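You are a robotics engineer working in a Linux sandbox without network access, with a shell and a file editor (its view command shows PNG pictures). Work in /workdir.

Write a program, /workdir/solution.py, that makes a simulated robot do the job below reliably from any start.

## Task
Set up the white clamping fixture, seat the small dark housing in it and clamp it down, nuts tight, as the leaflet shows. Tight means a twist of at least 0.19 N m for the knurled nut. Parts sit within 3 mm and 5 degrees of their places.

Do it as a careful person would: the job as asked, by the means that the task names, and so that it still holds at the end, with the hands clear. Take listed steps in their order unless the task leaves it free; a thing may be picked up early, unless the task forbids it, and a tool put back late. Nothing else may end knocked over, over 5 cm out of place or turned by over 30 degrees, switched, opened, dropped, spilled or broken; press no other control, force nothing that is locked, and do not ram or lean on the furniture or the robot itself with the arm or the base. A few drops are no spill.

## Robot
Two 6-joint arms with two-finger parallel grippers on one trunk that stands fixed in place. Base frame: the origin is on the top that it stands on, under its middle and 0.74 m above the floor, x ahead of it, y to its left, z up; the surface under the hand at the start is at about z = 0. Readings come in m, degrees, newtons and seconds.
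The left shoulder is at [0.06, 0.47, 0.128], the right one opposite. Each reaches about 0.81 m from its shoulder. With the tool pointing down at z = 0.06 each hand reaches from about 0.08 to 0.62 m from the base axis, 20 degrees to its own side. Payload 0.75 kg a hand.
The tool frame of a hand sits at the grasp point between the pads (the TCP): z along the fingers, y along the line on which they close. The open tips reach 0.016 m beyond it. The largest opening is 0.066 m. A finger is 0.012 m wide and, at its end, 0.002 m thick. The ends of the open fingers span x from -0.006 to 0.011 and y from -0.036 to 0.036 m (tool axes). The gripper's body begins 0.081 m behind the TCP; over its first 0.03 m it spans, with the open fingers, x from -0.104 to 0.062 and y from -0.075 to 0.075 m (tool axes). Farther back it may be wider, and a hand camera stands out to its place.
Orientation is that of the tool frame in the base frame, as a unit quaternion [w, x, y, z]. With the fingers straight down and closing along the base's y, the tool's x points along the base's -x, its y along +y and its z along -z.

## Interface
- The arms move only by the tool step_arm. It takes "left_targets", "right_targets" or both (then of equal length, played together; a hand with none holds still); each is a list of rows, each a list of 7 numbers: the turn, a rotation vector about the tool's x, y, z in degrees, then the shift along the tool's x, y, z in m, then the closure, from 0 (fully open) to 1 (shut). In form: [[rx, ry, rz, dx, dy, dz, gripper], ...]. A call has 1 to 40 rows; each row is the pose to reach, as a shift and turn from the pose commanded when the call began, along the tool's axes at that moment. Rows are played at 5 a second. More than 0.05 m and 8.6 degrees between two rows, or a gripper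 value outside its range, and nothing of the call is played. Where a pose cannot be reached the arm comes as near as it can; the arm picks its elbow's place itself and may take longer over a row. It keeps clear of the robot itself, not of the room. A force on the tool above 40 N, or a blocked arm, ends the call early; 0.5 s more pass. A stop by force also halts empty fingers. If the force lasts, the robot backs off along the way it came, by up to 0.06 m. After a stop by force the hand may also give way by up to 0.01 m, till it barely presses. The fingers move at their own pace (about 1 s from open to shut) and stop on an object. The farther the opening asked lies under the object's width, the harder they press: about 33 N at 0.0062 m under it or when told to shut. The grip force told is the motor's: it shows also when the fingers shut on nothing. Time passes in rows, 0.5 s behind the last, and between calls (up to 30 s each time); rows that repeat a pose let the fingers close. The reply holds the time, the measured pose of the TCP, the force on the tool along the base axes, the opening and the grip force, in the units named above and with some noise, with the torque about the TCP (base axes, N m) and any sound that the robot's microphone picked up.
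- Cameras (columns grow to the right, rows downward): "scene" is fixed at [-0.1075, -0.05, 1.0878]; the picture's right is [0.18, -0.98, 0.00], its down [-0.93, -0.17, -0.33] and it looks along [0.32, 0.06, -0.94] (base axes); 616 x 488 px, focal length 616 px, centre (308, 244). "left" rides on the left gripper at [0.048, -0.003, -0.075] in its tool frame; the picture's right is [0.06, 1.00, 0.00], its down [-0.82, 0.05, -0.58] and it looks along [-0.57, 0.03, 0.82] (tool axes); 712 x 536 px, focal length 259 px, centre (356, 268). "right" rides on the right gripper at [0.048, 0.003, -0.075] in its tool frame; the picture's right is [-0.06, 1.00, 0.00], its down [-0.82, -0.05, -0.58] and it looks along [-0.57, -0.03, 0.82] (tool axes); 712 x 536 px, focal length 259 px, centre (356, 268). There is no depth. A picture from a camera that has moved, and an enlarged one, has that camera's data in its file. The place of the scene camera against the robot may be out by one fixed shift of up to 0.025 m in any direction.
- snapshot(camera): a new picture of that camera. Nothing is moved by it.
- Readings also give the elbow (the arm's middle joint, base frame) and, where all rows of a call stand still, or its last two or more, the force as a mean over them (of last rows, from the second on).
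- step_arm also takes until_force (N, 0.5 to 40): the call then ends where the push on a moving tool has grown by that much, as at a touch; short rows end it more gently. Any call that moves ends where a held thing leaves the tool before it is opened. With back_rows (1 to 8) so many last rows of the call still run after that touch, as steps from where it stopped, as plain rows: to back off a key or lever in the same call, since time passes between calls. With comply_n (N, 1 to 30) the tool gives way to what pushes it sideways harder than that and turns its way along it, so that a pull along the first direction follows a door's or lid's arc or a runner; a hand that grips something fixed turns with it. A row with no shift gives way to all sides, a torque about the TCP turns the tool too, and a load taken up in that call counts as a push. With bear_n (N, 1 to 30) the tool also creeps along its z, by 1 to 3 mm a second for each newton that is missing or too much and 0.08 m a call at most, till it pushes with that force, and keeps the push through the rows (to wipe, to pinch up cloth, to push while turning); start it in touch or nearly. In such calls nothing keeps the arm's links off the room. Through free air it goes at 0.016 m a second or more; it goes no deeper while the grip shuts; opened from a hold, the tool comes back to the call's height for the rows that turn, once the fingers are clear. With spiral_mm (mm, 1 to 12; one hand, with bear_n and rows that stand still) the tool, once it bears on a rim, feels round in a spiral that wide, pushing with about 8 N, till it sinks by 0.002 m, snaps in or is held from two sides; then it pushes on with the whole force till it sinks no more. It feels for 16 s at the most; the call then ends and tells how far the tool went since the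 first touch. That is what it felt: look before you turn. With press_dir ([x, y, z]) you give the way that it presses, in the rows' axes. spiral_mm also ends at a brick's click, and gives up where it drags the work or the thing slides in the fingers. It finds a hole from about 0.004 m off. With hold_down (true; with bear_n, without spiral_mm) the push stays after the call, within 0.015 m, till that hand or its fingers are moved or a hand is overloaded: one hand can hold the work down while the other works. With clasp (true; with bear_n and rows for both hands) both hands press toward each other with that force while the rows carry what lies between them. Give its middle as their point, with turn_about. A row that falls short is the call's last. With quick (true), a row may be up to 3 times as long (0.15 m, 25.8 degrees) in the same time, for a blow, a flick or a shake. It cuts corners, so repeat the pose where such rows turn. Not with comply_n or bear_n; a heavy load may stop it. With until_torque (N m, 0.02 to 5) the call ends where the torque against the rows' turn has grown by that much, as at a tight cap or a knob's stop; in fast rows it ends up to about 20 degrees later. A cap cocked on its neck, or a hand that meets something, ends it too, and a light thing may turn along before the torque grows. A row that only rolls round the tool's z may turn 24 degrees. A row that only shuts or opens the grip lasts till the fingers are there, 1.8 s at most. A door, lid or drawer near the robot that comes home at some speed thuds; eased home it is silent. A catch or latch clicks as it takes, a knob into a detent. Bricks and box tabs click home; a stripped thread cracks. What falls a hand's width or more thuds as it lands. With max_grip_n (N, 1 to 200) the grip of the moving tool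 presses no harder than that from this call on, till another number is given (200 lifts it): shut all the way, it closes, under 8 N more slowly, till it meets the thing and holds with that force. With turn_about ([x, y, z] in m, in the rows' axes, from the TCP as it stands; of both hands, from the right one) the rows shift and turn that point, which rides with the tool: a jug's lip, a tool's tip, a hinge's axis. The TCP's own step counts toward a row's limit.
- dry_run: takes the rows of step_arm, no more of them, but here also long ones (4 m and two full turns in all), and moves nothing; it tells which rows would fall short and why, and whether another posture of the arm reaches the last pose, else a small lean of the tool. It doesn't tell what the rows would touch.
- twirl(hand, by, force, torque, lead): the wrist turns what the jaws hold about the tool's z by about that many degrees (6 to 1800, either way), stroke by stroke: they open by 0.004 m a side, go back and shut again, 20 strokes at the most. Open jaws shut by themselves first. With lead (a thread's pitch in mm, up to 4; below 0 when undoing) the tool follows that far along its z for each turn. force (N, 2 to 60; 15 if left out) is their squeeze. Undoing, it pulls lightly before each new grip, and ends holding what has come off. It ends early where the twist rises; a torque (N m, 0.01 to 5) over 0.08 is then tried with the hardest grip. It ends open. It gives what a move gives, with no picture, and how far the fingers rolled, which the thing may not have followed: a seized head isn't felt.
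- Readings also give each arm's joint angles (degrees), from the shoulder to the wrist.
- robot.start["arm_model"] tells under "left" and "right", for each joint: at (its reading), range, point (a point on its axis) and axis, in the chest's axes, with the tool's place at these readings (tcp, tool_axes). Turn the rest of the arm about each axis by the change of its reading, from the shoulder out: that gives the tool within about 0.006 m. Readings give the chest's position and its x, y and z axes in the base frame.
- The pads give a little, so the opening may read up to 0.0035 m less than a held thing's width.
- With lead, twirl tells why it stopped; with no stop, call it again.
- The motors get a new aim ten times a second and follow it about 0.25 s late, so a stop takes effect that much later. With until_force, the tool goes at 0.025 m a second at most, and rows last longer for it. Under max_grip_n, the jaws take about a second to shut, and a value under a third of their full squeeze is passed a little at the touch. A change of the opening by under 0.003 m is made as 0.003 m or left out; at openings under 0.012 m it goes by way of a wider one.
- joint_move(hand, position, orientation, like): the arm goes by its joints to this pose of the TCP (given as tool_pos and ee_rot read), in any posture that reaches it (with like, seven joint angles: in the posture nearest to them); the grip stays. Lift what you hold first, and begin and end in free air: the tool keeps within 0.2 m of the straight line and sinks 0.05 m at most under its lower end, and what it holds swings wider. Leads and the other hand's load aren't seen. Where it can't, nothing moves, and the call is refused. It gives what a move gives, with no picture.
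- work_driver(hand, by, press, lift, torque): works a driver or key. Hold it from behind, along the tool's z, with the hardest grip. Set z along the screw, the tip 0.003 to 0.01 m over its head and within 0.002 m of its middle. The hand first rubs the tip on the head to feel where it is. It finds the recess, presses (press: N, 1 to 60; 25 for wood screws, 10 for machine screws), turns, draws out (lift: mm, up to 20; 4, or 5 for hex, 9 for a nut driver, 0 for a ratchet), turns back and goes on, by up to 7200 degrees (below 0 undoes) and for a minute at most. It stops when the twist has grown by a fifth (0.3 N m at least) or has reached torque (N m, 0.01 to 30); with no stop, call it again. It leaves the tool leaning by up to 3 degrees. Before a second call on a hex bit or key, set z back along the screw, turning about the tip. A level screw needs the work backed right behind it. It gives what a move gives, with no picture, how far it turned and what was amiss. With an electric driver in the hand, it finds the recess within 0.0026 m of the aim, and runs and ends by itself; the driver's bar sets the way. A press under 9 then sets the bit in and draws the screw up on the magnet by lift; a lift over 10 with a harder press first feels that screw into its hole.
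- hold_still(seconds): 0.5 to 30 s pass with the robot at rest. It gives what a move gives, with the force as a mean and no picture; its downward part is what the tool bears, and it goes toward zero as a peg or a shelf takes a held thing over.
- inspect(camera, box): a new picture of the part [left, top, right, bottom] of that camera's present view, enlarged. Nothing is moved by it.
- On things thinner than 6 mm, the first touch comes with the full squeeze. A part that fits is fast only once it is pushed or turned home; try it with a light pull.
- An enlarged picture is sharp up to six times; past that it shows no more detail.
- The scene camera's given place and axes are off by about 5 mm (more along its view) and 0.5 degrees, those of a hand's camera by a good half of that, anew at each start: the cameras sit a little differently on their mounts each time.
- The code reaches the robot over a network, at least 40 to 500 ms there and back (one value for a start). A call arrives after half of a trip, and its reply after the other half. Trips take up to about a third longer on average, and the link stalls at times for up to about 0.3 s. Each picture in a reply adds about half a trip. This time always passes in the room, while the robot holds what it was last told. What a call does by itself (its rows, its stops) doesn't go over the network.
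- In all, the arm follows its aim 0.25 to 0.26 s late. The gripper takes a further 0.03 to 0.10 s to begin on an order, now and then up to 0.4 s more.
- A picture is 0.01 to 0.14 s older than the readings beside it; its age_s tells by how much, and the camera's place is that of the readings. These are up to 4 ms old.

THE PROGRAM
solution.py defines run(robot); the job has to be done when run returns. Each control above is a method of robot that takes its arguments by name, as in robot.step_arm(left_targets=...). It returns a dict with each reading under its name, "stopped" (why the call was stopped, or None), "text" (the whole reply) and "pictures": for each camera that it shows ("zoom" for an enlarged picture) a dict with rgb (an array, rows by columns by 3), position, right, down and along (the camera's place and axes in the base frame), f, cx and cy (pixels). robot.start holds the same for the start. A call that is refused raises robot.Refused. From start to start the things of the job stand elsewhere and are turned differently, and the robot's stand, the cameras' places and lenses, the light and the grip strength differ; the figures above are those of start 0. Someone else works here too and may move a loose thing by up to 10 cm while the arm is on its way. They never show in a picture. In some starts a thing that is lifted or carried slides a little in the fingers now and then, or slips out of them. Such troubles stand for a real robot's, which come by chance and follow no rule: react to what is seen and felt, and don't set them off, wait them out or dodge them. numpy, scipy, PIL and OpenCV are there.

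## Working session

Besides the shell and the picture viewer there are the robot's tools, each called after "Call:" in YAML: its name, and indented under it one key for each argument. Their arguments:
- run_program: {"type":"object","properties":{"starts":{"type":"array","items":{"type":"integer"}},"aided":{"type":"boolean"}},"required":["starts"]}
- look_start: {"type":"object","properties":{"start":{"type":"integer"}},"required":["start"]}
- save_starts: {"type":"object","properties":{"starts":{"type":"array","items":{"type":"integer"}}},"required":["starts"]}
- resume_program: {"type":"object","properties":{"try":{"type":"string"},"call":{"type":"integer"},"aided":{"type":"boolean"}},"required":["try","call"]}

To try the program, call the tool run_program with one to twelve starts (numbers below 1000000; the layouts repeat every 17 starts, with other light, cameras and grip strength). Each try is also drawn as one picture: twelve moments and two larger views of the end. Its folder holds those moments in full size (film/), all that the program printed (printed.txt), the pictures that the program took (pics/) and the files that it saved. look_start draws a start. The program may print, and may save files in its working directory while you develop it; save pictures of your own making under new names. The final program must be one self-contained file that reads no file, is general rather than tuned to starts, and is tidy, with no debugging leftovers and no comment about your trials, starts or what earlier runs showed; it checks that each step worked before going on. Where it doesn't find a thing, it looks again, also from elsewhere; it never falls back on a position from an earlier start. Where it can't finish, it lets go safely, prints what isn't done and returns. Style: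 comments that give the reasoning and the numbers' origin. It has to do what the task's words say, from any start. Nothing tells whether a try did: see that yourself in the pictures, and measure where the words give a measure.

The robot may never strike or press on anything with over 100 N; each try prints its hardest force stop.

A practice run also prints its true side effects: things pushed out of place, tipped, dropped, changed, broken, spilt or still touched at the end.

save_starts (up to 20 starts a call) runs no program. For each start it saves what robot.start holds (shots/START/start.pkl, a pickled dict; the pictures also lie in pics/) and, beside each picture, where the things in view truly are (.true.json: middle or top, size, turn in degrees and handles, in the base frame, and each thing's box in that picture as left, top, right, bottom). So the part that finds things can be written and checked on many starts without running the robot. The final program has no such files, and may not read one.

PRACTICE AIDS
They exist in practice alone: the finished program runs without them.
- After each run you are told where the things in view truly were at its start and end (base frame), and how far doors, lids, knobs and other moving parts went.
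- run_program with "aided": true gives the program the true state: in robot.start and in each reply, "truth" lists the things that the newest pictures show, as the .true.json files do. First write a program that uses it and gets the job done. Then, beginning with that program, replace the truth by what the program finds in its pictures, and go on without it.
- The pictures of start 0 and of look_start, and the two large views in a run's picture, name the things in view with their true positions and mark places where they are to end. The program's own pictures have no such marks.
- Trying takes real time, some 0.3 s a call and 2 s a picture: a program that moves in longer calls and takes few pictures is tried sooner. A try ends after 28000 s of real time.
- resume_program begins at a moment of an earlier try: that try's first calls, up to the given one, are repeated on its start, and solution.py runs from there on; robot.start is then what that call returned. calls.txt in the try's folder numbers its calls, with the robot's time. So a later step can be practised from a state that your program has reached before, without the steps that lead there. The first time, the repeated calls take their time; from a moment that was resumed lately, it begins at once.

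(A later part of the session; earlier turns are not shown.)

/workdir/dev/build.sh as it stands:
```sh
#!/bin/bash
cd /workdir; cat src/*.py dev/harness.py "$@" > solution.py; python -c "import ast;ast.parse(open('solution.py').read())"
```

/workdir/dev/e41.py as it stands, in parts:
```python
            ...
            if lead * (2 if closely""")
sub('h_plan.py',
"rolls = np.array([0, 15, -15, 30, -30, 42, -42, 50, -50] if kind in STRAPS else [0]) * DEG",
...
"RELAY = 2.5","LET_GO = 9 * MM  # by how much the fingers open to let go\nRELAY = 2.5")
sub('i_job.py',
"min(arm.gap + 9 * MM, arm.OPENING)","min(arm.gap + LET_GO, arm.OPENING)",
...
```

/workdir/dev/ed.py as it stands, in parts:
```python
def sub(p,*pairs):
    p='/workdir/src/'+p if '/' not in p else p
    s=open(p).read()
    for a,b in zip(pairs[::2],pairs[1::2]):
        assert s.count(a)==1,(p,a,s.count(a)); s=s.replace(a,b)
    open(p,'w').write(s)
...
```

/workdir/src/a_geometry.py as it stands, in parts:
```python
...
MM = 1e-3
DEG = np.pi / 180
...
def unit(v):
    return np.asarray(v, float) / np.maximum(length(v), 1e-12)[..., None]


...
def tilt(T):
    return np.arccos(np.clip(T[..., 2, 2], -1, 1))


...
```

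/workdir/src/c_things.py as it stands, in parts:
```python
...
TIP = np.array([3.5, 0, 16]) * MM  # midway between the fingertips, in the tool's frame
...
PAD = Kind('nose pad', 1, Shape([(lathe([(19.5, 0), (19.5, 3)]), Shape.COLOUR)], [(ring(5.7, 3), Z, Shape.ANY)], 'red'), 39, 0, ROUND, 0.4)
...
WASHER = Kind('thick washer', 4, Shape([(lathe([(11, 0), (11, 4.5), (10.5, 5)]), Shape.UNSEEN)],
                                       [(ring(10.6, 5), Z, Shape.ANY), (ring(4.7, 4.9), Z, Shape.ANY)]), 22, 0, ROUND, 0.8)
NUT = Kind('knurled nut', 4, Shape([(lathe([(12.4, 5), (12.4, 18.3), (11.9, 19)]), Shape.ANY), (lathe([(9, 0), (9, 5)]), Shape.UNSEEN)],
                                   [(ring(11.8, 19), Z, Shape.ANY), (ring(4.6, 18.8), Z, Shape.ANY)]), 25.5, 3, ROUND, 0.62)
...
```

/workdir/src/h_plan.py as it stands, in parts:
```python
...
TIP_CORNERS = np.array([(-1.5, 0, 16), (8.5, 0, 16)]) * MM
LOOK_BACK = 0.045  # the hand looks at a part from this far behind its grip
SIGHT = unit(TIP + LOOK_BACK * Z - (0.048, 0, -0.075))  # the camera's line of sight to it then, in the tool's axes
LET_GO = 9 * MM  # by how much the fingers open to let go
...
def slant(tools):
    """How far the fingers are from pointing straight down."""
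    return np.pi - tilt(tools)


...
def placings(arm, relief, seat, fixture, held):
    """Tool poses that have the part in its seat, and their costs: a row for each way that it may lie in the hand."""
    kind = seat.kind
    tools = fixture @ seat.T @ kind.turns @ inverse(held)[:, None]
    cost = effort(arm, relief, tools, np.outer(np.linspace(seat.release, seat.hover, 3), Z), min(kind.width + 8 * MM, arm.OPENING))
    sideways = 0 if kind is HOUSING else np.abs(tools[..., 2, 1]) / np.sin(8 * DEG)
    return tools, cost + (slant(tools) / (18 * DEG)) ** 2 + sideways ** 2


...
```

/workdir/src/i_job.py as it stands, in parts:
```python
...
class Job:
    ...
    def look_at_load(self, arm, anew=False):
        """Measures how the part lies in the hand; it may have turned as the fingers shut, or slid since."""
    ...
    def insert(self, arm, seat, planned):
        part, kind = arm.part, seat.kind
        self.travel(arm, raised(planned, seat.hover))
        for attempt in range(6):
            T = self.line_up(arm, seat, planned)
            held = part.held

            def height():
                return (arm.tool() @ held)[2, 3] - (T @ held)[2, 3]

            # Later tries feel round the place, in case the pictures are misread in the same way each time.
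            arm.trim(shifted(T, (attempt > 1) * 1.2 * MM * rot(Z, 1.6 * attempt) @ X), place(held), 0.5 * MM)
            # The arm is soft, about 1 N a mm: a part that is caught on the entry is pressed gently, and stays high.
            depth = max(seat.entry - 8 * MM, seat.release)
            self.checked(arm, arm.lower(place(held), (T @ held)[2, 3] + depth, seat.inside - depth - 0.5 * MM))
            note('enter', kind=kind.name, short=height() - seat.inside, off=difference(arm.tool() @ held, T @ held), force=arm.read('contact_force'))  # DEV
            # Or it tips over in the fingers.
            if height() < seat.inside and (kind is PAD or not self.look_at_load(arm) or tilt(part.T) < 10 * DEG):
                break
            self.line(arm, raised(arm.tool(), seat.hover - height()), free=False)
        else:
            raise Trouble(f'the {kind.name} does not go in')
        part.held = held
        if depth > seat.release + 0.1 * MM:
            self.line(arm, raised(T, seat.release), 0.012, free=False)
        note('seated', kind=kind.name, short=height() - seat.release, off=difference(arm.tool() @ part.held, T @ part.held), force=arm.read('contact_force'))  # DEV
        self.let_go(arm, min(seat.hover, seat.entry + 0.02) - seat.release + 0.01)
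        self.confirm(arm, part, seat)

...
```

```bash
cd /workdir; cat src/d_arm.py; cat dev/harness.py
```

```text
# ---------------------------------------------------------------- one arm

class Link:
    """The connection to the robot; keeps the newest readings."""

    def __init__(self, robot):
        self.robot, self.state = robot, robot.start

    def call(self, name, **arguments):
        try:
            reply = getattr(self.robot, name)(**arguments)
        except self.robot.Refused as refusal:
            raise Trouble(f'{name} was refused: {refusal}') from None
        if 'left_tool_pos' in reply:
            self.state = reply
        return reply

    def picture(self, camera, box=None):
        if box is None:
            return self.call('snapshot', camera=camera)['pictures'][camera]
        return self.call('inspect', camera=camera, box=[int(round(v)) for v in box])['pictures']['zoom']


def camera_pose(picture):
    left, _, right = np.linalg.svd(np.c_[picture['right'], picture['down'], picture['along']])
    return pose(left @ right, picture['position'])


class Arm:
    """Kinematics, calibration and motion of one arm.

    Joint vectors are in rad, in the order waist, shoulder, elbow, roll, pitch, spin, with the left
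    arm's mirrored joints counted like the right one's. Link sizes are those of arm_model.
    """
    UPPER = np.array([0.05955, 0, 0.3])
    FOREARM = 0.3
    HAND = 0.1997
    OPENING = 0.066
    TOUCH = 3.5  # N; at rest the joints' friction shows less than this in the upward force
    # Calibration: joint offsets, sag of shoulder and elbow per N m, turn and shift of the camera on its mount.
    SPREAD = np.r_[[2 * DEG] * 6, 0.03 * DEG, 0.15 * DEG, [0.3 * DEG] * 3, [3 * MM] * 3]

    def __init__(self, link, side):
        self.link, self.side = link, side
        self.outward = 1 if side == 'left' else -1
        self.sign = np.array([-1, 1, 1, -1, 1, -1]) if side == 'left' else np.ones(6)
        # A little inside the joints' ranges. The elbow is straight at 11 degrees, the wrist's axes line up at
        # pitch 0, and the robot won't turn a waist more than 77 degrees toward its trunk.
        self.low = np.array([-75.5 if side == 'left' else -120, -95, 20, -100, 15, -168]) * DEG
        self.high = np.array([120 if side == 'left' else 75.5, 68, 166, 100, 122, 168]) * DEG
        start = link.robot.start
        self.shoulder = np.round(np.array(start['arm_model'][side]['point'][1]) + start['chest position'], 3)
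        self.aim = self.joints()
        self.aim_known = False
        self.closure = 0.0
        self.mount = inverse(self.chain(self.aim)[0]) @ camera_pose(start['pictures'][side])
        self.mount[:3, 3] = np.array([47.6, -2.9 * self.outward, -75.4]) * MM
        self.lens = start['pictures'][side]
        self.calibration = np.zeros(len(self.SPREAD))
        self.tips_seen = None  # the point between the fingertips, in the camera's frame
        self.bias = np.zeros(6)
        self.part = None

    # -- kinematics

    def chain(self, q):
        """Tool pose, a point on each joint's axis, and the axes."""
        waist = rot(Z, q[..., 0])
        upper = waist @ rot(Y, q[..., 1])
        fore = upper @ rot(Y, q[..., 2])
        rolled = fore @ rot(Z, q[..., 3])
        tool = rolled @ rot(Y, q[..., 4]) @ rot(Z, q[..., 5])
        elbow = self.shoulder + upper @ self.UPPER
        wrist = elbow + self.FOREARM * fore[..., 2]
        return (pose(tool, wrist + self.HAND * tool[..., 2]), [self.shoulder, self.shoulder, elbow, wrist, wrist, wrist],
                [Z, waist[..., 1], waist[..., 1], fore[..., 2], rolled[..., 1], tool[..., 2]])

    def jacobian(self, q, point=(0, 0, 0)):
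        """Turn of the tool and shift of a point on it, for each joint."""
        T, points, joint_axes = self.chain(q)
        return np.hstack([joint_axes, np.cross(joint_axes, apply(T, point) - points)]).T

    @staticmethod
    def weight(q):
        """The links' moments about shoulder and elbow, in N m."""
        at_elbow = 3.5 * np.sin(q[..., 1] + q[..., 2])
        return at_elbow + 6.2 * np.sin(q[..., 1] + 11.2 * DEG), at_elbow

    def bend(self, q, calibration):
        """What the true joints differ from the readings: fixed offsets, and sag under the links' weight."""
        sag = np.zeros_like(q)
        sag[..., 1:3] = np.stack(self.weight(q), -1) * calibration[6:8]
        return calibration[:6] + sag

    def tool(self, q=None, calibration=None):
        """The true pose of the tool at the given readings, or now."""
        q = self.joints() if q is None else q
        return self.chain(q + self.bend(q, self.calibration if calibration is None else calibration))[0]

    def camera_on_tool(self, calibration=None):
        return nudged(self.mount, (self.calibration if calibration is None else calibration)[8:])

    def solve(self, T):
        """The readings at which the tool truly has this pose (elbow up). See ease for whether it can."""
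        wrist = place(T) - self.HAND * T[..., :3, 2] - self.shoulder
        upper, crank = length(self.UPPER), np.arctan2(self.UPPER[0], self.UPPER[2])
        fold = np.arccos(np.clip((length(wrist) ** 2 - upper ** 2 - self.FOREARM ** 2) / (2 * upper * self.FOREARM), -1, 1))
        waist = np.arctan2(wrist[..., 1], wrist[..., 0])
        shoulder = (np.arctan2(length(wrist[..., :2]), wrist[..., 2]) - crank
                    - np.arctan2(self.FOREARM * np.sin(fold), upper + self.FOREARM * np.cos(fold)))
        rest = (rot(Z, waist) @ rot(Y, shoulder + fold + crank)).swapaxes(-1, -2) @ axes(T)
        q = np.stack([waist, shoulder, fold + crank, np.arctan2(rest[..., 1, 2], rest[..., 0, 2]),
                      tilt(rest), np.arctan2(rest[..., 2, 1], -rest[..., 2, 0])], -1)
        return q - self.bend(q, self.calibration)

    def ease(self, q):
        """1 or more where all joints are comfortably far from their ends, below zero where the pose is out of reach."""
        return np.minimum((q - self.low) / [5, 8, 22, 12, 12, 15], (self.high - q) / [5, 6, 12, 12, 8, 15]).min(-1) / DEG

    def guarded(self, q, hand):
        """Whether the robot would refuse these readings because points of the hand come too near the arm's foot or the pole.

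        The guard's sizes were mapped with dry_run. It goes by the readings, not by where the hand truly is.
        """
        points = apply(self.chain(q)[0], hand)
        x, y, z = np.moveaxis(points, -1, 0)
        return ((length((points - self.shoulder)[..., :2]) < 0.117) & (z < 0.087)
                | (np.hypot(x, y) < 0.054) & (z < 0.07) | (np.hypot(x + 0.39 * z, y) < 0.046)).any(-1)

    def within(self, q):
        return np.clip(q, self.low - 0.5 * DEG, self.high + 0.5 * DEG)

    def stretch(self, T):
        """Readings for a stack of poses. To get to a place that is too far, the tool leans outward as much as it has to."""
        q = self.solve(T)
        far = q[:, 2] < self.low[2]
        if far.any():
            across = unit(np.cross(place(T[far]) - self.shoulder, Z))
            lean = np.zeros(far.sum())
            for step in 20 * DEG / 2 ** np.arange(10):
                q[far] = self.solve(pose(rot(across, lean) @ axes(T[far]), place(T[far])))
                lean = np.clip(lean + np.where(q[far, 2] < self.low[2], step, -step), 0, None)
        return self.within(q)

    def straight(self, T, start=None):
        """Joint readings along the straight line to a pose, as near as the joints' ranges allow."""
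        start = self.tool() if start is None else start
        move = difference(T, start)
        count = 1 + int(max(length(move[3:]) / 0.01, length(move[:3]) / (3 * DEG)))
        return self.stretch(nudged(start, np.outer(np.arange(1, count + 1) / count, move)))

    @staticmethod
    def swing(start, end):
        """Joint readings along the straight line in joint space."""
        return np.linspace(start, end, 2 + int((np.abs(end - start) * [3, 3, 2, 1, 1, 0.5]).max() / (4 * DEG)))[1:]

    # -- readings

    def read(self, name):
        return self.link.state[f'{self.side}_{name}']

    def joints(self):
        """The joint readings (0.1 degree steps), refined by the finer reading of the tool's place."""
        q = np.array(self.read('joint angles'))[[0, 1, 3, 4, 5, 6]] * self.sign * DEG
        told = pose(from_quaternion(self.read('ee_rot')), self.read('tool_pos'))
        weight = 1 / np.r_[[0.04 * DEG] * 3, [0.1 * MM] * 3]
        A = np.vstack([self.jacobian(q) * weight[:, None], np.eye(6) / (0.03 * DEG)])
        return q + np.linalg.lstsq(A, np.r_[difference(told, self.chain(q)[0]) * weight, np.zeros(6)], rcond=None)[0]

    @property
    def gap(self):
        return self.read('finger_gap')

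    @property
    def twist(self):
        """The torque against a clockwise turn of the tool."""
        return -self.tool()[:3, 2] @ self.read('moment')

    # -- motion

    def play(self, aims, gap=None, **options):
        """Plays joint aims, one a row, with the fingers asked to this gap, or one for each. Returns why it stopped, or None."""
        closures = np.full(len(aims), self.closure if gap is None else np.clip(1 - np.array(gap) / self.OPENING, 0, 1))
        aims = np.vstack([self.aim, aims])
        moves = difference(self.chain(aims[1:])[0], self.chain(aims[:-1])[0])
        # A row may go 0.05 m and 8.6 degrees, or 24 degrees if the wrist alone spins.
        pieces = np.where(np.diff(aims[:, :5], axis=0).any(1), np.maximum(length(moves[:, :3]) / (8 * DEG), length(moves[:, 3:]) / 0.046),
                          np.abs(np.diff(aims[:, 5])) / (23.5 * DEG)).astype(int) + 1
        aims = np.vstack([np.linspace(a, b, n + 1)[1:] for a, b, n in zip(aims, aims[1:], pieces)])
        closures = np.repeat(closures, pieces)
        for first in range(0, len(aims), 40):
            chunk = slice(first, first + 40)
            steps = inverse(self.chain(self.aim)[0]) @ self.chain(aims[chunk])[0]
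            rows = np.c_[rotvec(axes(steps)) / DEG, place(steps), closures[chunk]].round(6)
            reply = self.link.call('step_arm', **{f'{self.side}_targets': rows.tolist()}, **options)
            self.aim, self.closure = aims[chunk][-1], closures[chunk][-1]
            short = [str(text) for key, text in reply.items() if key.startswith(f'{self.side} hand')]
            if reply['stopped'] or short:
                self.lose_aim()
                return reply['stopped'] or short[0]
        return None

    def spun(self, angle):
        """The present aim with the wrist's spin at this angle."""
        return np.r_[self.aim[:5], angle]

    def lose_aim(self):
        """Rows count from the commanded pose. After a stop that pose is only known to be near the readings."""
        self.aim, self.aim_known, self.bias = self.joints(), False, np.zeros(6)

    def renew_aim(self):
        """In free air, joint_move gives the arm a commanded pose that is known exactly."""
        if not self.aim_known:
            T = self.chain(self.aim)[0]
            self.link.call('joint_move', hand=self.side, position=place(T).tolist(), orientation=to_quaternion(axes(T)))
            self.aim_known, self.bias = True, np.zeros(6)

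    def droop(self, q):
        """The part of the links' weight that the motors leave to their springs, as an angle to aim higher by."""
        at_shoulder, at_elbow = self.weight(q)
        droop = np.zeros_like(q)
        droop[..., 1], droop[..., 2] = 0.55 - 0.17 * at_shoulder - 0.16 * at_elbow, 1.19 - 0.49 * at_elbow
        return droop * DEG

    def band(self, q):
        """How far friction leaves each joint behind its aim. At waist and shoulder it grows with the arm's reach."""
        reach = length(self.chain(q)[1][3][..., :2] - self.shoulder[:2])
        return (np.array([0.16, 0.12, 0.45, 0.13, 0.11, 0.25]) + np.multiply.outer(reach, [0.3, 1.25, 0, 0, 0, 0])) * DEG

    def pace(self, path, step, turn):
        """Resamples a joint path into rows of at most this length and turn, slowing toward both ends."""
        poses = self.chain(path)[0]
        moves = difference(poses[1:], poses[:-1])
        run = np.r_[0, np.cumsum(np.maximum(length(moves[:, 3:]) / step, length(moves[:, :3]) / turn) + 1e-9)]
        speeds = np.ones(1)
        while speeds.sum() < run[-1]:
            k = np.arange(len(speeds) + 1)
            speeds = np.minimum(1, np.minimum(0.5 * (k + 1), 0.15 * 2.0 ** np.minimum(k[::-1], 5)))
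        at = np.cumsum(speeds) / speeds.sum() * run[-1]
        return np.array([np.interp(at, run, joint) for joint in path.T]).T

    def follow(self, path, step=0.035, turn=6.5 * DEG, gap=None, free=True):
        """Moves through these joint readings, each aim leading by the joint's lag. Returns why it stopped, or None.

        free: nothing is touched on the way, so what is left over at the end can be learnt from.
        """
        start = anchor = self.joints()
        rows = self.pace(np.vstack([start, path]), step, turn)
        way, travel, lead, aims = np.zeros(6), np.zeros(6), self.aim - start, []
        for q, band, droop in zip(rows, self.band(rows), self.droop(rows)):
            moving = np.abs(q - anchor) > 0.04 * DEG
            travel = np.where(moving, np.where(np.sign(q - anchor) == way, travel, 0) + np.abs(q - anchor), travel)
            way = np.where(moving, np.sign(q - anchor), way)
            anchor = np.where(moving, q, anchor)
            lead = np.where(way != 0, self.bias + droop + way * band, lead)
            aims.append(np.clip(q + lead, self.low - 1.3 * DEG, self.high + 1.3 * DEG))
        # An aim that stays ahead makes its joint creep on, so most of that lead is taken back on arrival.
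        stopped = self.play(aims + [aims[-1], aims[-1] - 0.7 * way * band], gap)
        if free and not stopped:
            missed = np.clip(rows[-1] - self.joints(), -DEG, DEG)
            note('lag', side=self.side, lead=self.aim - self.joints(), held=self.part and self.part.kind.name, q=rows[-1], missed=missed, way=way, travel=travel, bias=self.bias, band=band, known=self.aim_known, step=step)  # DEV
            self.bias = self.bias + 0.6 * missed * (travel > 0.5 * DEG)
        return stopped

    def line(self, T, step=0.02, **options):
        return self.follow(self.straight(T), step, **options)

    def lower(self, point, z, tolerance):
        """Lowers a point of the tool by a few mm to this level, or till it meets something.

        Waist and elbow rest, as their friction would throw it off its line. Where the shoulder stops short with
        nothing under the tool, its aim is put further ahead.
        """
        T, moving = self.tool(), [1, 3, 4, 5]
        T = raised(T, z - apply(T, point)[2])
        for _ in range(4):
            q = self.joints()
            for _ in range(2):
                error = np.r_[difference(T, self.tool(q))[2], apply(T, point) - apply(self.tool(q), point)]
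                q[moving] += np.linalg.solve(self.jacobian(q, point)[2:, moving], error)
            if self.ease(q) < 0 or length(difference(self.tool(q), T)[:3]) > 4 * DEG:
                q = self.straight(T)[-1]
            stopped = self.follow([q], 0.004, free=False)
            note('lower', short=(apply(self.tool(), point)[2] - z) / MM, F=self.read('contact_force')[2])  # DEV
            if stopped or apply(self.tool(), point)[2] < z + tolerance or self.read('contact_force')[2] > self.TOUCH:
                return stopped
            self.bias[1] += min((q - self.joints())[1], 0.35 * DEG)
        return None

    def trim(self, T, point, tolerance):
        """Brings a point of the tool over where it is at pose T. The wrist alone does it: its friction costs least."""
        for _ in range(5):
            q = self.joints()
            error = np.r_[difference(T, self.tool(q))[2], (apply(T, point) - apply(self.tool(q), point))[:2]]
            note('trim', error=error)  # DEV
            if length(error[1:]) < tolerance and abs(error[0]) < tolerance / 0.04:
                break
            scale = np.array([0.04, 1, 1])  # a turn counts as much as it moves the end of a strap
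            A = np.vstack([self.jacobian(q, point)[2:5, 3:] * scale[:, None], 0.008 * np.eye(3)])
            q[3:] += np.clip(np.linalg.lstsq(A, np.r_[error * scale, 0, 0, 0], rcond=None)[0], -2 * DEG, 2 * DEG)
            if self.follow([self.within(q)], free=False):
                break
            self.bias[3:] += 0.5 * np.clip(q - self.joints(), -0.4 * DEG, 0.4 * DEG)[3:]

    def grip(self, gap):
        return self.play([self.aim], gap)


# ---- dev harness (not part of the final program)
import pickle, time, traceback, io
LOG=[]
def note(kind_,**k): LOG.append(('note:'+kind_,k,{'pictures':{}}))
def _strip(r):
    r=dict(r); P={}
    for c,p in r.get('pictures',{}).items():
        p=dict(p); p['png']=cv2.imencode('.png',np.asarray(p.pop('rgb'))[:,:,::-1],[cv2.IMWRITE_PNG_COMPRESSION,1])[1]; P[c]=p
    r['pictures']=P; return r
_f=open('log.pk','wb')
def _dump():
    while LOG: pickle.dump(LOG.pop(0),_f)
    _f.flush()
_call=Link.call
NCALL=[0]; FIRST=[True]
def _logged(self,name,**a):
    if FIRST[0]: LOG.append(('start',{},_strip(self.robot.start))); FIRST[0]=False
    r=_call(self,name,**a); NCALL[0]+=1; s=_strip(r); s['n']=NCALL[0]; LOG.append((name,a,s)); _dump(); return r
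Link.call=_logged
_print=print
def print(*a,**k): note('print',text=' '.join(map(str,a))); _print(f'[{NCALL[0]}]',*a,**k)
class _P(pickle.Pickler):
    def persistent_id(self,o):
        if isinstance(o,Kind): return ('kind',o.name)
        if isinstance(o,Seat): return ('seat',SEATS.index(o))
        if isinstance(o,Link): return ('link',0)
        if isinstance(o,type) and o.__name__ in ('Job','Bench','Arm','Part'): return ('class',o.__name__)
    def reducer_override(self,o):
        if type(o).__name__ in ('Job','Bench','Arm','Part'): return (object.__new__,(type(o),),o.__dict__)
        return NotImplemented
def checkpoint(job,tag):
    note('checkpoint',tag=tag,n=NCALL[0],left=len(job.steps))
    lens=[a.lens for a in job.bench.arms]+[job.bench.scene_lens]
    small=[dict(l,rgb=np.zeros(l['rgb'].shape,np.uint8)) for l in lens]
    job.bench.arms[0].lens,job.bench.arms[1].lens,job.bench.scene_lens=small
    b=io.BytesIO(); _P(b).dump(job); import zlib; open(f'state_{NCALL[0]}.pz','wb').write(zlib.compress(b.getvalue()))
def restore(robot,path):
    import zlib
    link=Link(robot); NCALL[0]=int(path.split('_')[-1][:-3])
    class U(pickle.Unpickler):
        def persistent_load(self,i):
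            return {'kind':lambda:[k for k in KINDS if k.name==i[1]][0],'seat':lambda:SEATS[i[1]],'link':lambda:link,'class':lambda:globals()[i[1]]}[i[0]]()
    job=U(io.BytesIO(zlib.decompress(open(path,'rb').read()))).load()
    if 'left_tool_pos' not in link.state: link.call('hold_still',seconds=.5)
    return job
_run=run
def run(robot):
    t=time.process_time()
    try: _run(robot)
    except SystemExit: pass
    except Exception: print(traceback.format_exc()[-900:])
    note('end',cpu=time.process_time()-t); _dump()
```

```bash
cd /workdir/dev; cat > e_tmp.py <<'EOF'
from ed import *
sub('h_plan.py', """    return tools, cost + (slant(tools) / (18 * DEG)) ** 2 + sideways ** 2
""", """    # A small round part that the camera sees end-on shows neither its distance nor its tilt.
    end_on = np.clip(22 * DEG - np.arccos(-held[:, :3, 2] @ unit(TIP - 0.008 * Z - CAMERA)), 0, None)[:, None] * (kind in (WASHER, NUT))
    return tools, cost + (slant(tools) / (18 * DEG)) ** 2 + sideways ** 2 + (end_on / (6 * DEG)) ** 2
""",
"SIGHT = unit(TIP + LOOK_BACK * Z - (0.048, 0, -0.075))", "SIGHT = unit(TIP + LOOK_BACK * Z - CAMERA)",
"LOOK_BACK = 0.045", "CAMERA = np.array([48, 0, -75]) * MM\nLOOK_BACK = 0.045")
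sub('i_job.py', """            # Or it tips over in the fingers.
            if height() < seat.inside and (kind is PAD or not self.look_at_load(arm) or tilt(part.T) < 10 * DEG):
""", """            # Or it tips over in the fingers. The tilt of a round part is hard to measure.
            if height() < seat.inside and (kind is PAD or not self.look_at_load(arm) or tilt(part.T) < (20 if kind.round else 10) * DEG):
""")
EOF
cat ed.py; python e_tmp.py; cat p1.py | head -50
```

```text
def sub(p,*pairs):
    p='/workdir/src/'+p if '/' not in p else p
    s=open(p).read()
    for a,b in zip(pairs[::2],pairs[1::2]):
        assert s.count(a)==1,(p,a,s.count(a)); s=s.replace(a,b)
    open(p,'w').write(s)
def between(p,a,b,new):
    p='/workdir/src/'+p if '/' not in p else p
    s=open(p).read(); assert s.count(a)==1,(a,s.count(a)); i=s.index(a); j=len(s) if b is None else s.index(b,i); open(p,'w').write(s[:i]+new+s[j:])
from lib import *
# offline planner test on the truth
def bench_of(s):
    st,tr=shot(s); B=Bench(Link(types.SimpleNamespace(start=st)))
    B.fixture=pose(p=np.array([t for t in tr if t['name']=='nose pad'][0]['centre'])*[1,1,0]+[-.08,-.257,0])
    B.loose=[Part(TRUTH[t['name']],true_pose(t)) for t in tr if t['name'] in TRUTH]
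    v=View(st['pictures']['scene'],B.scene_pose,B.mats['scene']); f=find_leaflet(v,B.fixture)
    if f.support>.5: B.leaflet=inverse(B.fixture)@f.T
    return B
if __name__=='__main__':
  for s in map(int,sys.argv[1:]):
    B=bench_of(s); out=[]; t0=time.time()
    for seat in SEATS:
        k=seat.kind
        if k is HOUSING:
            for arm,part in hemmed_in(B):
                tools,cost=picks(arm,Relief(B.things(without=[part])),part); T,c=cheapest(tools,cost); arm.part=part; part.held=inverse(T)@part.T
                part.T=resting_place(B,arm,arm)@part.held; arm.part=part.held=None; out.append(f'MOVE {part.kind.name} {c:.1f} to {place(part.T)[:2]}')
        if not B.spare(k):
            held=inverse(grips(k)); r=Relief(B.things())
            out.append(f'{k.name.split()[-1]}:none({min(placings(a,r,seat,B.fixture,held)[1].min() for a in B.arms):.1f})'); B.placed.append(Part(k,B.fixture@seat.T)); continue
        try:
            arm,part,onward,seater,later=choose(B,seat); relay=later.min()+RELAY
            tools,cost=picks(arm,Relief(B.things(without=[part])),part); T,c=cheapest(tools,cost+onward[:,None])
            held=inverse(T)@part.T
            P,c2=cheapest(*placings(arm,Relief(B.things(without=[part])),seat,B.fixture,held[None]))
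            tag=''
            if c2>relay+.5:
                arm.part=part; part.held=held
                try:
                    part.T=resting_place(B,arm,seater,later)@held; part.T=pose(rot(Z,heading(part.T)),place(part.T)*(1,1,0)); arm.part=part.held=None
                    tag=f'R{place(part.T)[:2].round(2)}{(picks(seater,Relief(B.things(without=[part])),part)[1].min(1)+later).min():.1f}'
                except Trouble: tag='NOREST'
                arm.part=part.held=None
            out.append(f'{k.name.split()[-1]}:{arm.side[0]}{c:.1f}/{c2:.1f} s{slant(T)/DEG:.0f}/{slant(P)/DEG:.0f}{tag}')
        except Trouble as e:
            out.append(f'{k.name}:FAIL'); part=B.spare(k)[0]
        B.loose.remove(part); part.T=B.fixture@seat.T; B.placed.append(part)
    for p in B.placed[-4:]:
        a,T=round_stud(B,p,.166,B.arms); out.append(f'{a.side[0]}{slant(T)/DEG:.0f}')
    print(s,B.fixture[:2,3],round(time.time()-t0),' '.join(out),flush=True)
```

```bash
cd /workdir; cat src/g_bench.py src/f_see.py
```

```text
# ---------------------------------------------------------------- what is known of the work place

class Bench:
    """Keeps the places of the fixture and the parts, takes the pictures and calibrates the arms by them."""

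    def __init__(self, link):
        self.link = link
        self.arms = [Arm(link, side) for side in ('left', 'right')]
        self.mats = {name: mat_chroma(picture) for name, picture in link.robot.start['pictures'].items()}
        self.scene_lens = link.robot.start['pictures']['scene']
        self.scene_pose = camera_pose(self.scene_lens)
        self.fixture = None
        self.leaflet = pose(p=(0.12, 0.12, 0))  # in the fixture's frame
        self.sightings = []  # of the fixture: arm, joint readings, pose in the camera's frame, weight
        self.loose, self.placed = [], []
        self.mistaken = []  # finds that a close look did not bear out

    def things(self, without=()):
        """Shape and pose of all that stands on the bench."""
        fixed = [(STAND, pose())]
        if self.fixture is not None:
            fixed += [(FIXTURE, self.fixture), (STATION, self.fixture), (LEAFLET, self.fixture @ self.leaflet)]
        return fixed + [(part.kind.shape, part.T) for part in self.loose + self.placed if part not in without and part.held is None]

    def to_come(self):
        """The housing in its seat, which will stand in the hands' way more than any other part."""
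        return [(HOUSING.shape, self.fixture @ seat.T) for seat in SEATS if seat.kind is HOUSING]

    def ground(self):
        return Relief([(FIXTURE, self.fixture), (STATION, self.fixture)])

    def spare(self, kind):
        """The loose parts of a kind, no more of them than there are."""
        missing = kind.count - sum(part.kind is kind for part in self.placed)
        return sorted((part for part in self.loose if part.kind is kind), key=lambda part: (part.doubts, -part.score))[:missing]

    def lacking(self, kinds):
        return [kind for kind in kinds
                if sum(part.kind is kind and not part.doubts for part in self.spare(kind) + self.placed) < kind.count]

    # -- pictures

    def look(self, arm, point=None, width=None):
        """A picture from the hand; with a point, enlarged to show this width round it."""
        T = arm.tool() @ arm.camera_on_tool()
        window = None if point is None else View(arm.lens, T).window(point, width)
        view = View(self.link.picture(arm.side, window), T, self.mats[arm.side])
        view.ignore(finger_shape(arm.gap), arm.tool(), view.pixels_for([0.7], place(arm.tool()))[0])
        note('view', side=arm.side, q=arm.joints(), gap=arm.gap, T=T, tool=arm.tool())  # DEV
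        return view

    def overview(self, point=None, width=None):
        window = None if point is None else View(self.scene_lens, self.scene_pose).window(point, width)
        view = View(self.link.picture('scene', window), self.scene_pose, self.mats['scene'])
        note('view', side='scene', T=self.scene_pose)  # DEV
        return view

    def take_stock(self, view, kinds):
        """Adds the loose parts that a picture shows. The big, plain ones come first and then hide their lookalikes."""
        ground = self.ground()
        for shape, T in [(STAND, pose()), (LEAFLET, self.fixture @ self.leaflet)] + [(part.kind.shape, part.T) for part in self.placed]:
            view.ignore(shape, T)
        for kind in (HOUSING, PAD, SADDLE, BAR, PACKING, CUP, NUT, WASHER):
            for part in find_parts(view, kind, ground) if kind in kinds else []:
                if apply(inverse(self.fixture), place(part.T))[1] > NEXT_STATION * MM and part.T[0, 3] > BENCH_EDGE * MM:
                    self.add(part)
            for part in self.spare(kind):
                if kind is HOUSING:
                    view.ignore(kind.shape, part.T, view.pixels_for([6], place(part.T))[0])

    def add(self, part):
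        """Of two finds in one place the surer one stays."""
        part.doubts = sum(other.kind is part.kind and apart(other.T, part.T) < 0.012 for other in self.mistaken)
        part.score *= 0.5 ** part.doubts
        rivals = [other for other in self.loose if apart(part.T, other.T) < (part.kind.width + other.kind.width) / 2 * 0.8
                  + 0.015 * (part.kind is other.kind and not part.kind.round)]
        if all(part.score > other.score for other in rivals):
            self.loose = [other for other in self.loose if other not in rivals] + [part]

    def doubt(self, part):
        """Forgets a find. Should it turn up again in the same place, others are tried first."""
        self.loose.remove(part)
        self.mistaken.append(part)

    def fit_fixture(self, view, spread=(0.3 * DEG,) * 3 + (2 * MM,) * 3, reaches=(8, 5, 3, 2, 2)):
        for part in self.placed + self.spare(HOUSING):
            view.ignore(part.kind.shape, part.T)
        return fit_shape(FIXTURE, view, self.fixture, spread, reaches)

    # -- calibration

    def measure_fingers(self, arm):
        """Where the camera really sits, from the two open fingertips in an enlarged picture."""
        tips = np.array([(3.5 * MM, side * arm.gap / 2, 16 * MM) for side in (1, -1)])
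        view = self.look(arm, apply(arm.tool(), tips.mean(0)), 0.075)
        view.T = arm.mount
        view.blind[:] = 1
        for pixel, depth in zip(*view.project(tips)):
            cv2.circle(view.blind, tuple(map(int, pixel)), int(16 * MM * view.f / depth), 0, -1)
        fingers = finger_shape(arm.gap)
        fits = [fit_shape(fingers, view, pose(p=shift * MM), [0.1 * DEG] * 3 + [3 * MM] * 3, (24, 16, 10, 5, 3, 2), pose())
                for shift in box([0], (-3, 0, 3), (-4, 0, 4))]
        fit = max(fits, key=lambda fit: fit.support)
        note('fingers', side=arm.side, T=fit.T, support=fit.support)  # DEV
        if fit.support > 0.7:
            arm.tips_seen = apply(inverse(arm.mount) @ fit.T, TIP)
        return fit.support > 0.7

    def sight(self, arm, view, fit):
        """Adds a sighting of the fixture. Besides the fit's own error, each joint is taken to be off by 0.05 degrees."""
        q = arm.joints()
        play = arm.jacobian(q, apply(inverse(arm.tool(q)), place(fit.T))) * 0.05 * DEG
        covariance = np.linalg.inv(fit.information + np.eye(6)) + play @ play.T
        self.sightings.append((arm, q, inverse(view.T) @ fit.T, np.linalg.cholesky(np.linalg.inv(covariance)).T))

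    def calibrate(self):
        """Fits both arms' calibration, and the fixture's place on the bench, to all sightings."""
        def split(x):
            return dict(zip(self.arms, x[3:].reshape(2, -1))), pose(rot(Z, x[2]), (x[0], x[1], 0))

        def errors(x):
            calibrations, fixture = split(x)
            result = [(x[:3] - first[:3]) / spread[:3], x[3:] / spread[3:]]
            for arm, calibration in calibrations.items():
                camera = arm.camera_on_tool(calibration)
                if arm.tips_seen is not None:
                    result.append((apply(camera, arm.tips_seen) - TIP) / (0.3 * MM))
                own = [sighting[1:] for sighting in self.sightings if sighting[0] is arm]
                if own:
                    q, seen, weight = map(np.array, zip(*own))
                    result.append(weight @ difference(arm.tool(q, calibration) @ camera @ seen, fixture)[..., None])
            return np.concatenate([part.ravel() for part in result])

        first = np.r_[self.fixture[:2, 3], heading(self.fixture), *[arm.calibration for arm in self.arms]]
        spread = np.r_[0.02, 0.02, 2 * DEG, Arm.SPREAD, Arm.SPREAD]
        solution = least_squares(errors, first, x_scale=spread, loss='soft_l1', f_scale=2, max_nfev=12, ftol=1e-4)
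        calibrations, fixture = split(solution.x)
        change, self.fixture = fixture @ inverse(self.fixture), fixture
        self.scene_pose = change @ self.scene_pose
        for part in self.loose + self.placed:
            part.T = change @ part.T
        for arm, calibration in calibrations.items():
            arm.calibration = calibration
        note('cal', x=solution.x, cost=solution.cost, n=len(self.sightings))  # DEV


# ---------------------------------------------------------------- finding things in a picture

class TopView:
    """A picture redrawn as seen from straight above, true to scale for whatever lies at the given level."""
    BENCH = np.array([(-0.12, -0.62), (0.66, 0.62)])

    def __init__(self, view, level, cell):
        frame = view.on_level(box((0, view.size[0]), (0, view.size[1]), [0])[:, :2], level)[:, :2]
        self.corner, far = np.clip([frame.min(0), frame.max(0)], *self.BENCH)
        self.level, self.cell = level, cell
        shape = np.maximum(2, (far - self.corner) // cell).astype(int)
        pixels, depth = view.project(self.point(np.indices(shape).reshape(2, -1).T))
        self.pixels = pixels.reshape(*shape, 2).astype(np.float32)
        grain = (depth / view.f).reshape(shape)  # the size of one of the picture's pixels, cell by cell
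        self.seen = view.shows(pixels).reshape(shape) & (grain > 0.02 / view.f) & (grain < 1.6 * cell)
        self.blur = 0.4 * cell / np.median(grain[self.seen]) if self.seen.any() else 0

    def point(self, cells):
        return at_level(self.corner + np.atleast_2d(cells) * self.cell, self.level)

    def redraw(self, image):
        if self.blur > 0.6:
            image = cv2.GaussianBlur(image, (0, 0), self.blur)
        return cv2.remap(image, self.pixels, None, cv2.INTER_LINEAR, borderMode=cv2.BORDER_REPLICATE)

    def stencil(self, reach):
        """The x and y of a square of cells round a middle one."""
        n = int(reach / self.cell) + 1
        return (np.indices((2 * n + 1,) * 2) - n) * self.cell

    def match(self, image, *terms):
        """For each cell, a sum of weighted means of the image round it; what isn't seen counts as zero."""
        kernel = sum(factor * weights / np.abs(weights).sum() for factor, weights in terms)
        return cv2.filter2D((image * self.seen).astype(np.float32), -1, kernel.astype(np.float32), borderType=cv2.BORDER_CONSTANT)

    def oblongs(self, image, half_x, half_y, border, yaws):
        """How much an oblong stands out from its border, cell by cell, and at which yaw it does most."""
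        x, y = self.stencil(np.hypot(half_x, half_y) + border)
        scores = []
        for yaw in yaws:
            out = np.maximum(np.abs(x * np.cos(yaw) + y * np.sin(yaw)) - half_x, np.abs(y * np.cos(yaw) - x * np.sin(yaw)) - half_y)
            scores.append(self.match(image, (1, out < 0), (-0.7, (out > 0) & (out < border))))
        return np.max(scores, 0), yaws[np.argmax(scores, 0)]

    def circles(self, image, radii):
        """How well edges run along circles of these radii round each cell, be they bright on dark or dark on bright."""
        dx, dy = (cv2.Sobel(image, cv2.CV_32F, *order) / 8 for order in ((0, 1), (1, 0)))
        xx, yy, xy = (dx * dx).sum(2), (dy * dy).sum(2), (dx * dy).sum(2)
        strength = xx + yy + 4.0 ** 2
        x, y = self.stencil(max(radii) + 2 * self.cell)
        twice = 2 * np.arctan2(y, x)
        bands = [np.exp(-((np.hypot(x, y) - radius) / (0.7 * self.cell)) ** 2) for radius in radii]
        return 2 / np.pi * np.min([self.match((xx - yy) / strength, (1, band * np.cos(twice)))
                                   + self.match(2 * xy / strength, (1, band * np.sin(twice))) for band in bands], 0)

    def peaks(self, score, least, spacing, count):
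        """The cells with the highest scores, no two closer than the spacing."""
        score, found = score.astype(np.float32), []
        while len(found) < count and score.max() >= least:
            found.append(np.unravel_index(score.argmax(), score.shape))
            cv2.circle(score, tuple(map(int, found[-1][::-1])), int(spacing / self.cell), -1, -1)
        return found


def mat_chroma(picture):
    """The colour of the green mat as this camera shows it. A cast trades red for blue and leaves their sum."""
    view = View(picture, pose())
    red, blue = view.chroma()
    green = (red + blue < -0.32) & (np.abs(red - blue) < 0.6) & (view.smooth[..., 1] > 40)
    return (np.median(red[green]), np.median(blue[green])) if green.any() else (-0.2, -0.2)


def find_fixture(view, expected=None):
    """The plate is a white oblong of known size; blocks, studs and holes confirm it and tell which way round it is."""
    top = TopView(view, PLATE_TOP * MM, 5 * MM)
    grey, mat = view.smooth.mean(2), view.colour('mat') > 0.5
    if not mat.any():
        return Fit(pose())
    white = np.clip(grey / np.median(grey[mat]) - 1, 0, 1)
    score, yaws = top.oblongs(top.redraw(white), 70 * MM, 175 * MM, 20 * MM, np.arange(0, 180, 6) * DEG)
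    guesses = [pose(rot(Z, yaws[cell] + turn), top.point(cell)[0]) @ pose(p=np.array([0, 49 + along, -PLATE_TOP]) * MM)
               for cell in top.peaks(score, 0.1, 0.1, 6) for turn in (0, np.pi) for along in (-30, 0, 30)]
    if expected is not None:
        # An arm that is not yet calibrated points up to some 10 degrees off.
        guesses += [shifted(expected, shift) for shift in box((-0.03, 0, 0.03), (-0.03, 0, 0.03), [0])]
        guesses = [T for T in guesses if apart(T, expected) < 0.12 and abs(wrap(heading(T) - heading(expected))) < 20 * DEG]
    fits = [fit_shape(FIXTURE, view, T, [3 * DEG, 3 * DEG, 6 * DEG, 0.03, 0.03, 0.02], (20, 14, 10, 7, 5, 3, 2)) for T in guesses]
    return max(fits, key=lambda fit: fit.support * min(fit.points, 250), default=Fit(pose()))


def find_leaflet(view, fixture):
    """The leaflet stands somewhere behind the fixture."""
    fits = [fit_shape(LEAFLET, view, fixture @ pose(p=shift * MM), [1e-3, 1e-3, 0.1, 0.03, 0.05, 1e-3], (24, 16, 12, 8, 5, 3))
            for shift in box((125, 165), range(0, 330, 30), [0])]
    return max(fits, key=lambda fit: fit.support * min(fit.points, 100))


def likely_places(view, kind, closely):
    """Where the picture may show the top of such a part if it stood on the mat: point, yaw and how well it matches."""
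    colour = kind.shape.colour
    if colour and view.colour(colour).sum() < 20:
        return []
    if kind in STRAPS:
        top = TopView(view, 7 * MM, 2 * MM)
        score, yaws = top.oblongs(top.redraw(view.colour(colour)), 39 * MM, 6.5 * MM, 8 * MM, np.arange(0, 180, 6) * DEG)
        return [(top.point(cell)[0], yaws[cell], score[cell]) for cell in top.peaks(score, 0.25 if closely else 0.45, 0.04, 6)]
    if kind is HOUSING:
        # A bright flange round a dark hollow.
        top = TopView(view, kind.height, 3 * MM)
        radius = np.hypot(*top.stencil(0.05))
        score = top.match(top.redraw(np.log(view.smooth.mean(2) + 20)), (1, (radius > 0.041) & (radius < 0.05)), (-1, radius < 0.037))
        whole = top.match(top.seen, (1, radius < 0.05)) > 0.9
        return [(top.point(cell)[0], 0, 1) for cell in top.peaks(score * whole, 0.5, 0.05, 2)]
    if kind is PAD:
        top = TopView(view, 12 * MM, 2 * MM)
        radius = np.hypot(*top.stencil(0.03))
        score = top.match(top.redraw(view.colour(colour)), (1, radius < 0.019), (-0.7, (radius > 0.023) & (radius < 0.03)))
        return [(top.point(cell)[0], 0, score[cell]) for cell in top.peaks(score, 0.4, 0.04, 2)]
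    # Steel rings: round edges, with none of the bench's colours between them.
    top = TopView(view, kind.height, 1 * MM)
    radii = [length(line[0, :2]) for line, _, _ in kind.shape.rims]
    radius = np.hypot(*top.stencil(max(radii)))
    grey = 1 - np.max([view.colour(name) for name in View.COLOURS], 0)
    score = top.circles(top.redraw(view.smooth), radii) * top.match(top.redraw(grey), (1, (radius > min(radii)) & (radius < max(radii))))
    return [(top.point(cell)[0], 0, score[cell]) for cell in top.peaks(score, 0.3, 0.015, kind.count + 4)]


def fit_part(view, kind, guesses, spread, expected=None):
    """The best of the fits that begin at these poses."""
    sizes = {HOUSING: (8, 5, 3, 2, 1.2, 0.8), NUT: (3, 2, 1.5, 1.2), WASHER: (3, 2, 1.2, 0.8)}.get(kind, (3, 2, 1.2, 0.8, 0.6))
    fits = [fit_shape(kind.shape, view, T, spread, view.pixels_for(sizes, apply(T, kind.height * Z)), expected) for T in guesses]
    return max(fits, key=lambda fit: fit.support)


def fit_resting(view, kind, point, yaw, ground, closely):
    """Fits a part that is seen at this point and rests on the mat, a rack or the plate."""
    pixel = view.project(point)[0]
    middle = min(kind.height, 7 * MM) if kind in STRAPS else kind.height
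    # Down the line of sight, till the part would meet what is under it.
    levels = np.arange(24, -1, -2) * MM
    floors = [ground.height(view.on_level(pixel, level + middle)[0]) for level in levels]
    floor = next((floor for floor, level in zip(floors, levels) if level - MM <= floor < 0.03), 0)
    if kind is HOUSING:
        floor = min(floor, 8 * MM)  # on the plate it stands in the waiting hole
    T = pose(rot(Z, yaw), np.r_[view.on_level(pixel, floor + middle)[0, :2], floor])
    if kind is HOUSING:
        T = fit_part(view, kind, T @ pose(rot(Z, np.arange(0, 360, 20) * DEG)), [0.002, 0.002, 0.2, 0.006, 0.006, 0.004]).T
    slant = 0.01 if closely else 0.002
    fit = fit_part(view, kind, [T], [slant, slant, 0.2, 0.005, 0.005, 0.004 if kind is HOUSING else 0.0015])
    if kind in STRAPS and fit.support < (0.85 if closely else 0.5) or kind is PAD and closely and fit.support < 0.7:
        # It may lean on a rack, and a strap may lie on its side.
        rolled = pose(rot(Z, np.arange(0, 360, 45) * DEG) @ rot(X, 30 * DEG) if kind is PAD else
                      rot(Z, yaw) @ rot(X, np.array([0, 20, -20, 45, -45, 68, -68, 90, -90]) * DEG))
        middle = min(kind.height / 2, 6 * MM) * Z
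        guesses = [shifted(R, view.on_level(pixel, level - (apply(R, kind.shape.corners - middle)[:, 2]).min())[0] - apply(R, middle))
                   for R in rolled for level in {0, floor / 2, floor, 3 * MM}]
        leaning = fit_part(view, kind, guesses, [0.15, 0.15, 0.15, 0.005, 0.005, 0.004])
        fit = leaning if leaning.support > fit.support + 0.05 else fit
    lowest = apply(fit.T, kind.shape.corners)[:, 2].min()
    if lowest < 0:
        fit.T = shifted(fit.T, (view.eye - place(fit.T)) * lowest / (fit.T[2, 3] - view.eye[2]))
    return fit


def redness(view, T, kind):
    """Of an amber strap's face. Brass shows about 0.58, the yellow of a bar about 0.4."""
    pixels = view.project(apply(T, box(np.linspace(-0.02, 0.02, 21), (-0.003, 0, 0.003), [kind.height])))[0]
    column, row = np.rint(pixels[view.shows(pixels)]).astype(int).T
    amber = (view.colour('amber')[row, column] > 0.5) & (view.smooth[row, column, 0] < 235)  # glare cuts the red off
    return np.median(view.chroma()[0][row, column][amber]) if amber.sum() > 5 else 0.48


def find_parts(view, kind, ground, closely=False, lenience=0):
    """All parts of a kind that the picture shows, the surest first. ground: the relief of what they may lie on."""
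    parts = []
    for point, yaw, match in likely_places(view, kind, closely):
        fit = fit_resting(view, kind, point, yaw, ground, closely)
        score = fit.support
        if kind.shape.colour and not closely:
            score = (match + fit.support) / 2  # from afar the colour tells as much as the outline
        if kind in (PACKING, BAR):
            other = BAR if kind is PACKING else PACKING
            lead = fit.support - fit_resting(view, other, point, yaw, ground, closely).support
            note('amber', kind=kind.name, T=fit.T, lead=lead, red=redness(view, fit.T, kind), closely=closely, support=fit.support)  # DEV
            if lead * (2 if closely else 0.5) + 6 * (redness(view, fit.T, kind) - 0.48) * (1 if kind is PACKING else -1) < 0:
                continue
        note('found', kind=kind.name, T=fit.T, support=fit.support, match=match, closely=closely)  # DEV
        if score >= kind.sure - lenience and fit.points >= 16:
            parts.append(Part(kind, fit.T, score * match))
    return sorted(parts, key=lambda part: -part.score)
```

```bash
cd /workdir; dev/build.sh; cd dev; timeout 550 python p1.py 10 9 12 14 15 16 2>&1 | cut -c1-700
```

```text
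10 [ 0.37  -0.262] 11 cup:r3.6/2.5 s24/24 pad:r1.1/0.7 s9/9 piece:r0.4/0.3 s0/0 piece:r0.4/0.3 s0/0 saddle:r0.4/0.3 s0/0 saddle:r2.1/inf s14/14R[ 0.26 -0.08]0.3 housing:r0.5/0.3 s8/8 bar:r0.1/0.1 s0/0 bar:r0.8/0.4 s9/9 washer:r0.2/0.1 s0/0 washer:r0.4/0.2 s6/6 washer:r0.8/0.7 s13/13 washer:r1.1/0.7 s13/13 nut:r0.3/0.1 s0/0 nut:r0.3/0.2 s6/6 nut:r3.1/1.9 s24/24 nut:none(0.1) r0 r0 r0 r0
9 [ 0.37  -0.162] 22 cup:r2.5/1.5 s18/18 pad:l3.1/inf s0/0R[0.22 0.01]0.7 piece:r0.4/0.3 s0/0 piece:r0.8/4.0 s8/8R[0.27 0.04]0.4 saddle:r2.4/inf s7/7R[0.26 0.02]0.3 saddle:r3.8/0.3 s0/0 housing:r0.5/0.3 s8/8 bar:r0.2/0.1 s0/0 bar:r0.2/0.1 s0/0 washer:r0.4/0.1 s0/0 washer:r2.2/1.1 s18/18 washer:l2.6/inf s0/0R[0.26 0.05]0.1 washer:l3.7/inf s30/30R[0.25 0.04]0.2 nut:r0.2/0.1 s0/0 nut:r1.8/1.1 s18/18 nut:r2.3/1.9 s13/13 nut:none(0.1) r0 r0 r0 r0
12 [ 0.37  -0.062] 14 cup:l1.8/1.6 s13/13 pad:l1.2/1.0 s13/13 piece:l1.7/1.4 s13/13 piece:l3.0/inf s0/0R[0.24 0.08]0.5 saddle:l1.4/1.2 s9/9 saddle:r1.7/4.3 s11/11R[ 0.22 -0.08]0.4 housing:r0.4/0.4 s8/8 bar:r3.2/2.6 s24/24 bar:r0.4/0.2 s3/3 washer:l0.9/0.7 s13/13 washer:l0.3/0.2 s6/6 washer:l2.6/inf s0/0R[0.23 0.03]0.2 washer:r3.6/1.9 s24/24 nut:r1.8/1.4 s18/18 nut:l0.7/0.4 s6/6 nut:l3.7/inf s30/30R[0.23 0.05]0.2 nut:none(0.1) l6 l1 r0 r0
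14 [ 0.37  -0.062] 12 cup:l1.8/1.6 s13/13 pad:l1.2/1.0 s13/13 piece:l1.6/1.4 s13/13 piece:l2.9/inf s0/0R[0.23 0.03]0.4 saddle:l1.5/1.2 s9/9 saddle:l3.3/inf s9/9R[0.24 0.07]0.4 housing:r0.4/0.3 s8/8 bar:r3.5/inf s3/3R[0.24 0.07]1.2 bar:r0.2/0.1 s0/0 washer:l0.9/0.7 s13/13 washer:r0.9/0.7 s13/13 washer:r0.7/0.3 s6/6 washer:l4.3/10.2 s37/37R[0.23 0.05]0.2 nut:l1.0/0.7 s13/13 nut:r1.1/0.7 s13/13 nut:r0.2/0.1 s3/3 nut:none(0.1) l6 l1 r0 r0
15 [ 0.37  -0.062] 9 cup:r0.9/0.8 s9/9 pad:l1.2/1.0 s13/13 piece:l1.6/1.4 s13/13 piece:l2.9/inf s0/0R[0.23 0.01]0.4 saddle:l1.4/1.3 s9/9 saddle:r0.9/2.5 s8/8 housing:r0.4/0.3 s8/8 bar:r3.4/2.7 s24/24 bar:r0.2/0.2 s3/3 washer:l0.9/0.7 s13/13 washer:l0.3/0.3 s6/6 washer:r0.8/0.6 s9/9 washer:l3.3/inf s24/24R[0.23 0.05]0.2 nut:l0.9/0.8 s13/13 nut:r0.9/0.7 s13/13 nut:r0.2/0.1 s0/0 nut:none(0.1) l6 l1 r0 r0
16 [ 0.37  -0.062] 10 cup:l1.8/1.6 s13/13 pad:l1.2/1.0 s13/13 piece:l1.9/1.4 s13/13 piece:l4.5/inf s9/9R[0.24 0.06]0.5 saddle:l1.4/1.3 s9/9 saddle:l4.4/inf s31/31R[0.24 0.08]0.6 housing:r0.4/0.3 s8/8 bar:l2.8/inf s15/15R[0.24 0.09]1.1 bar:r0.2/0.2 s0/0 washer:l0.9/0.7 s13/13 washer:l0.3/0.3 s6/6 washer:l2.6/inf s0/0R[0.24 0.08]0.3 washer:l2.6/inf s0/0R[0.24 0.08]0.3 nut:l1.2/0.8 s13/13 nut:r0.8/0.6 s13/13 nut:l4.1/inf s24/24R[0.23 0.05]0.2 nut:none(0.1) l6 l1 r0 r0
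```

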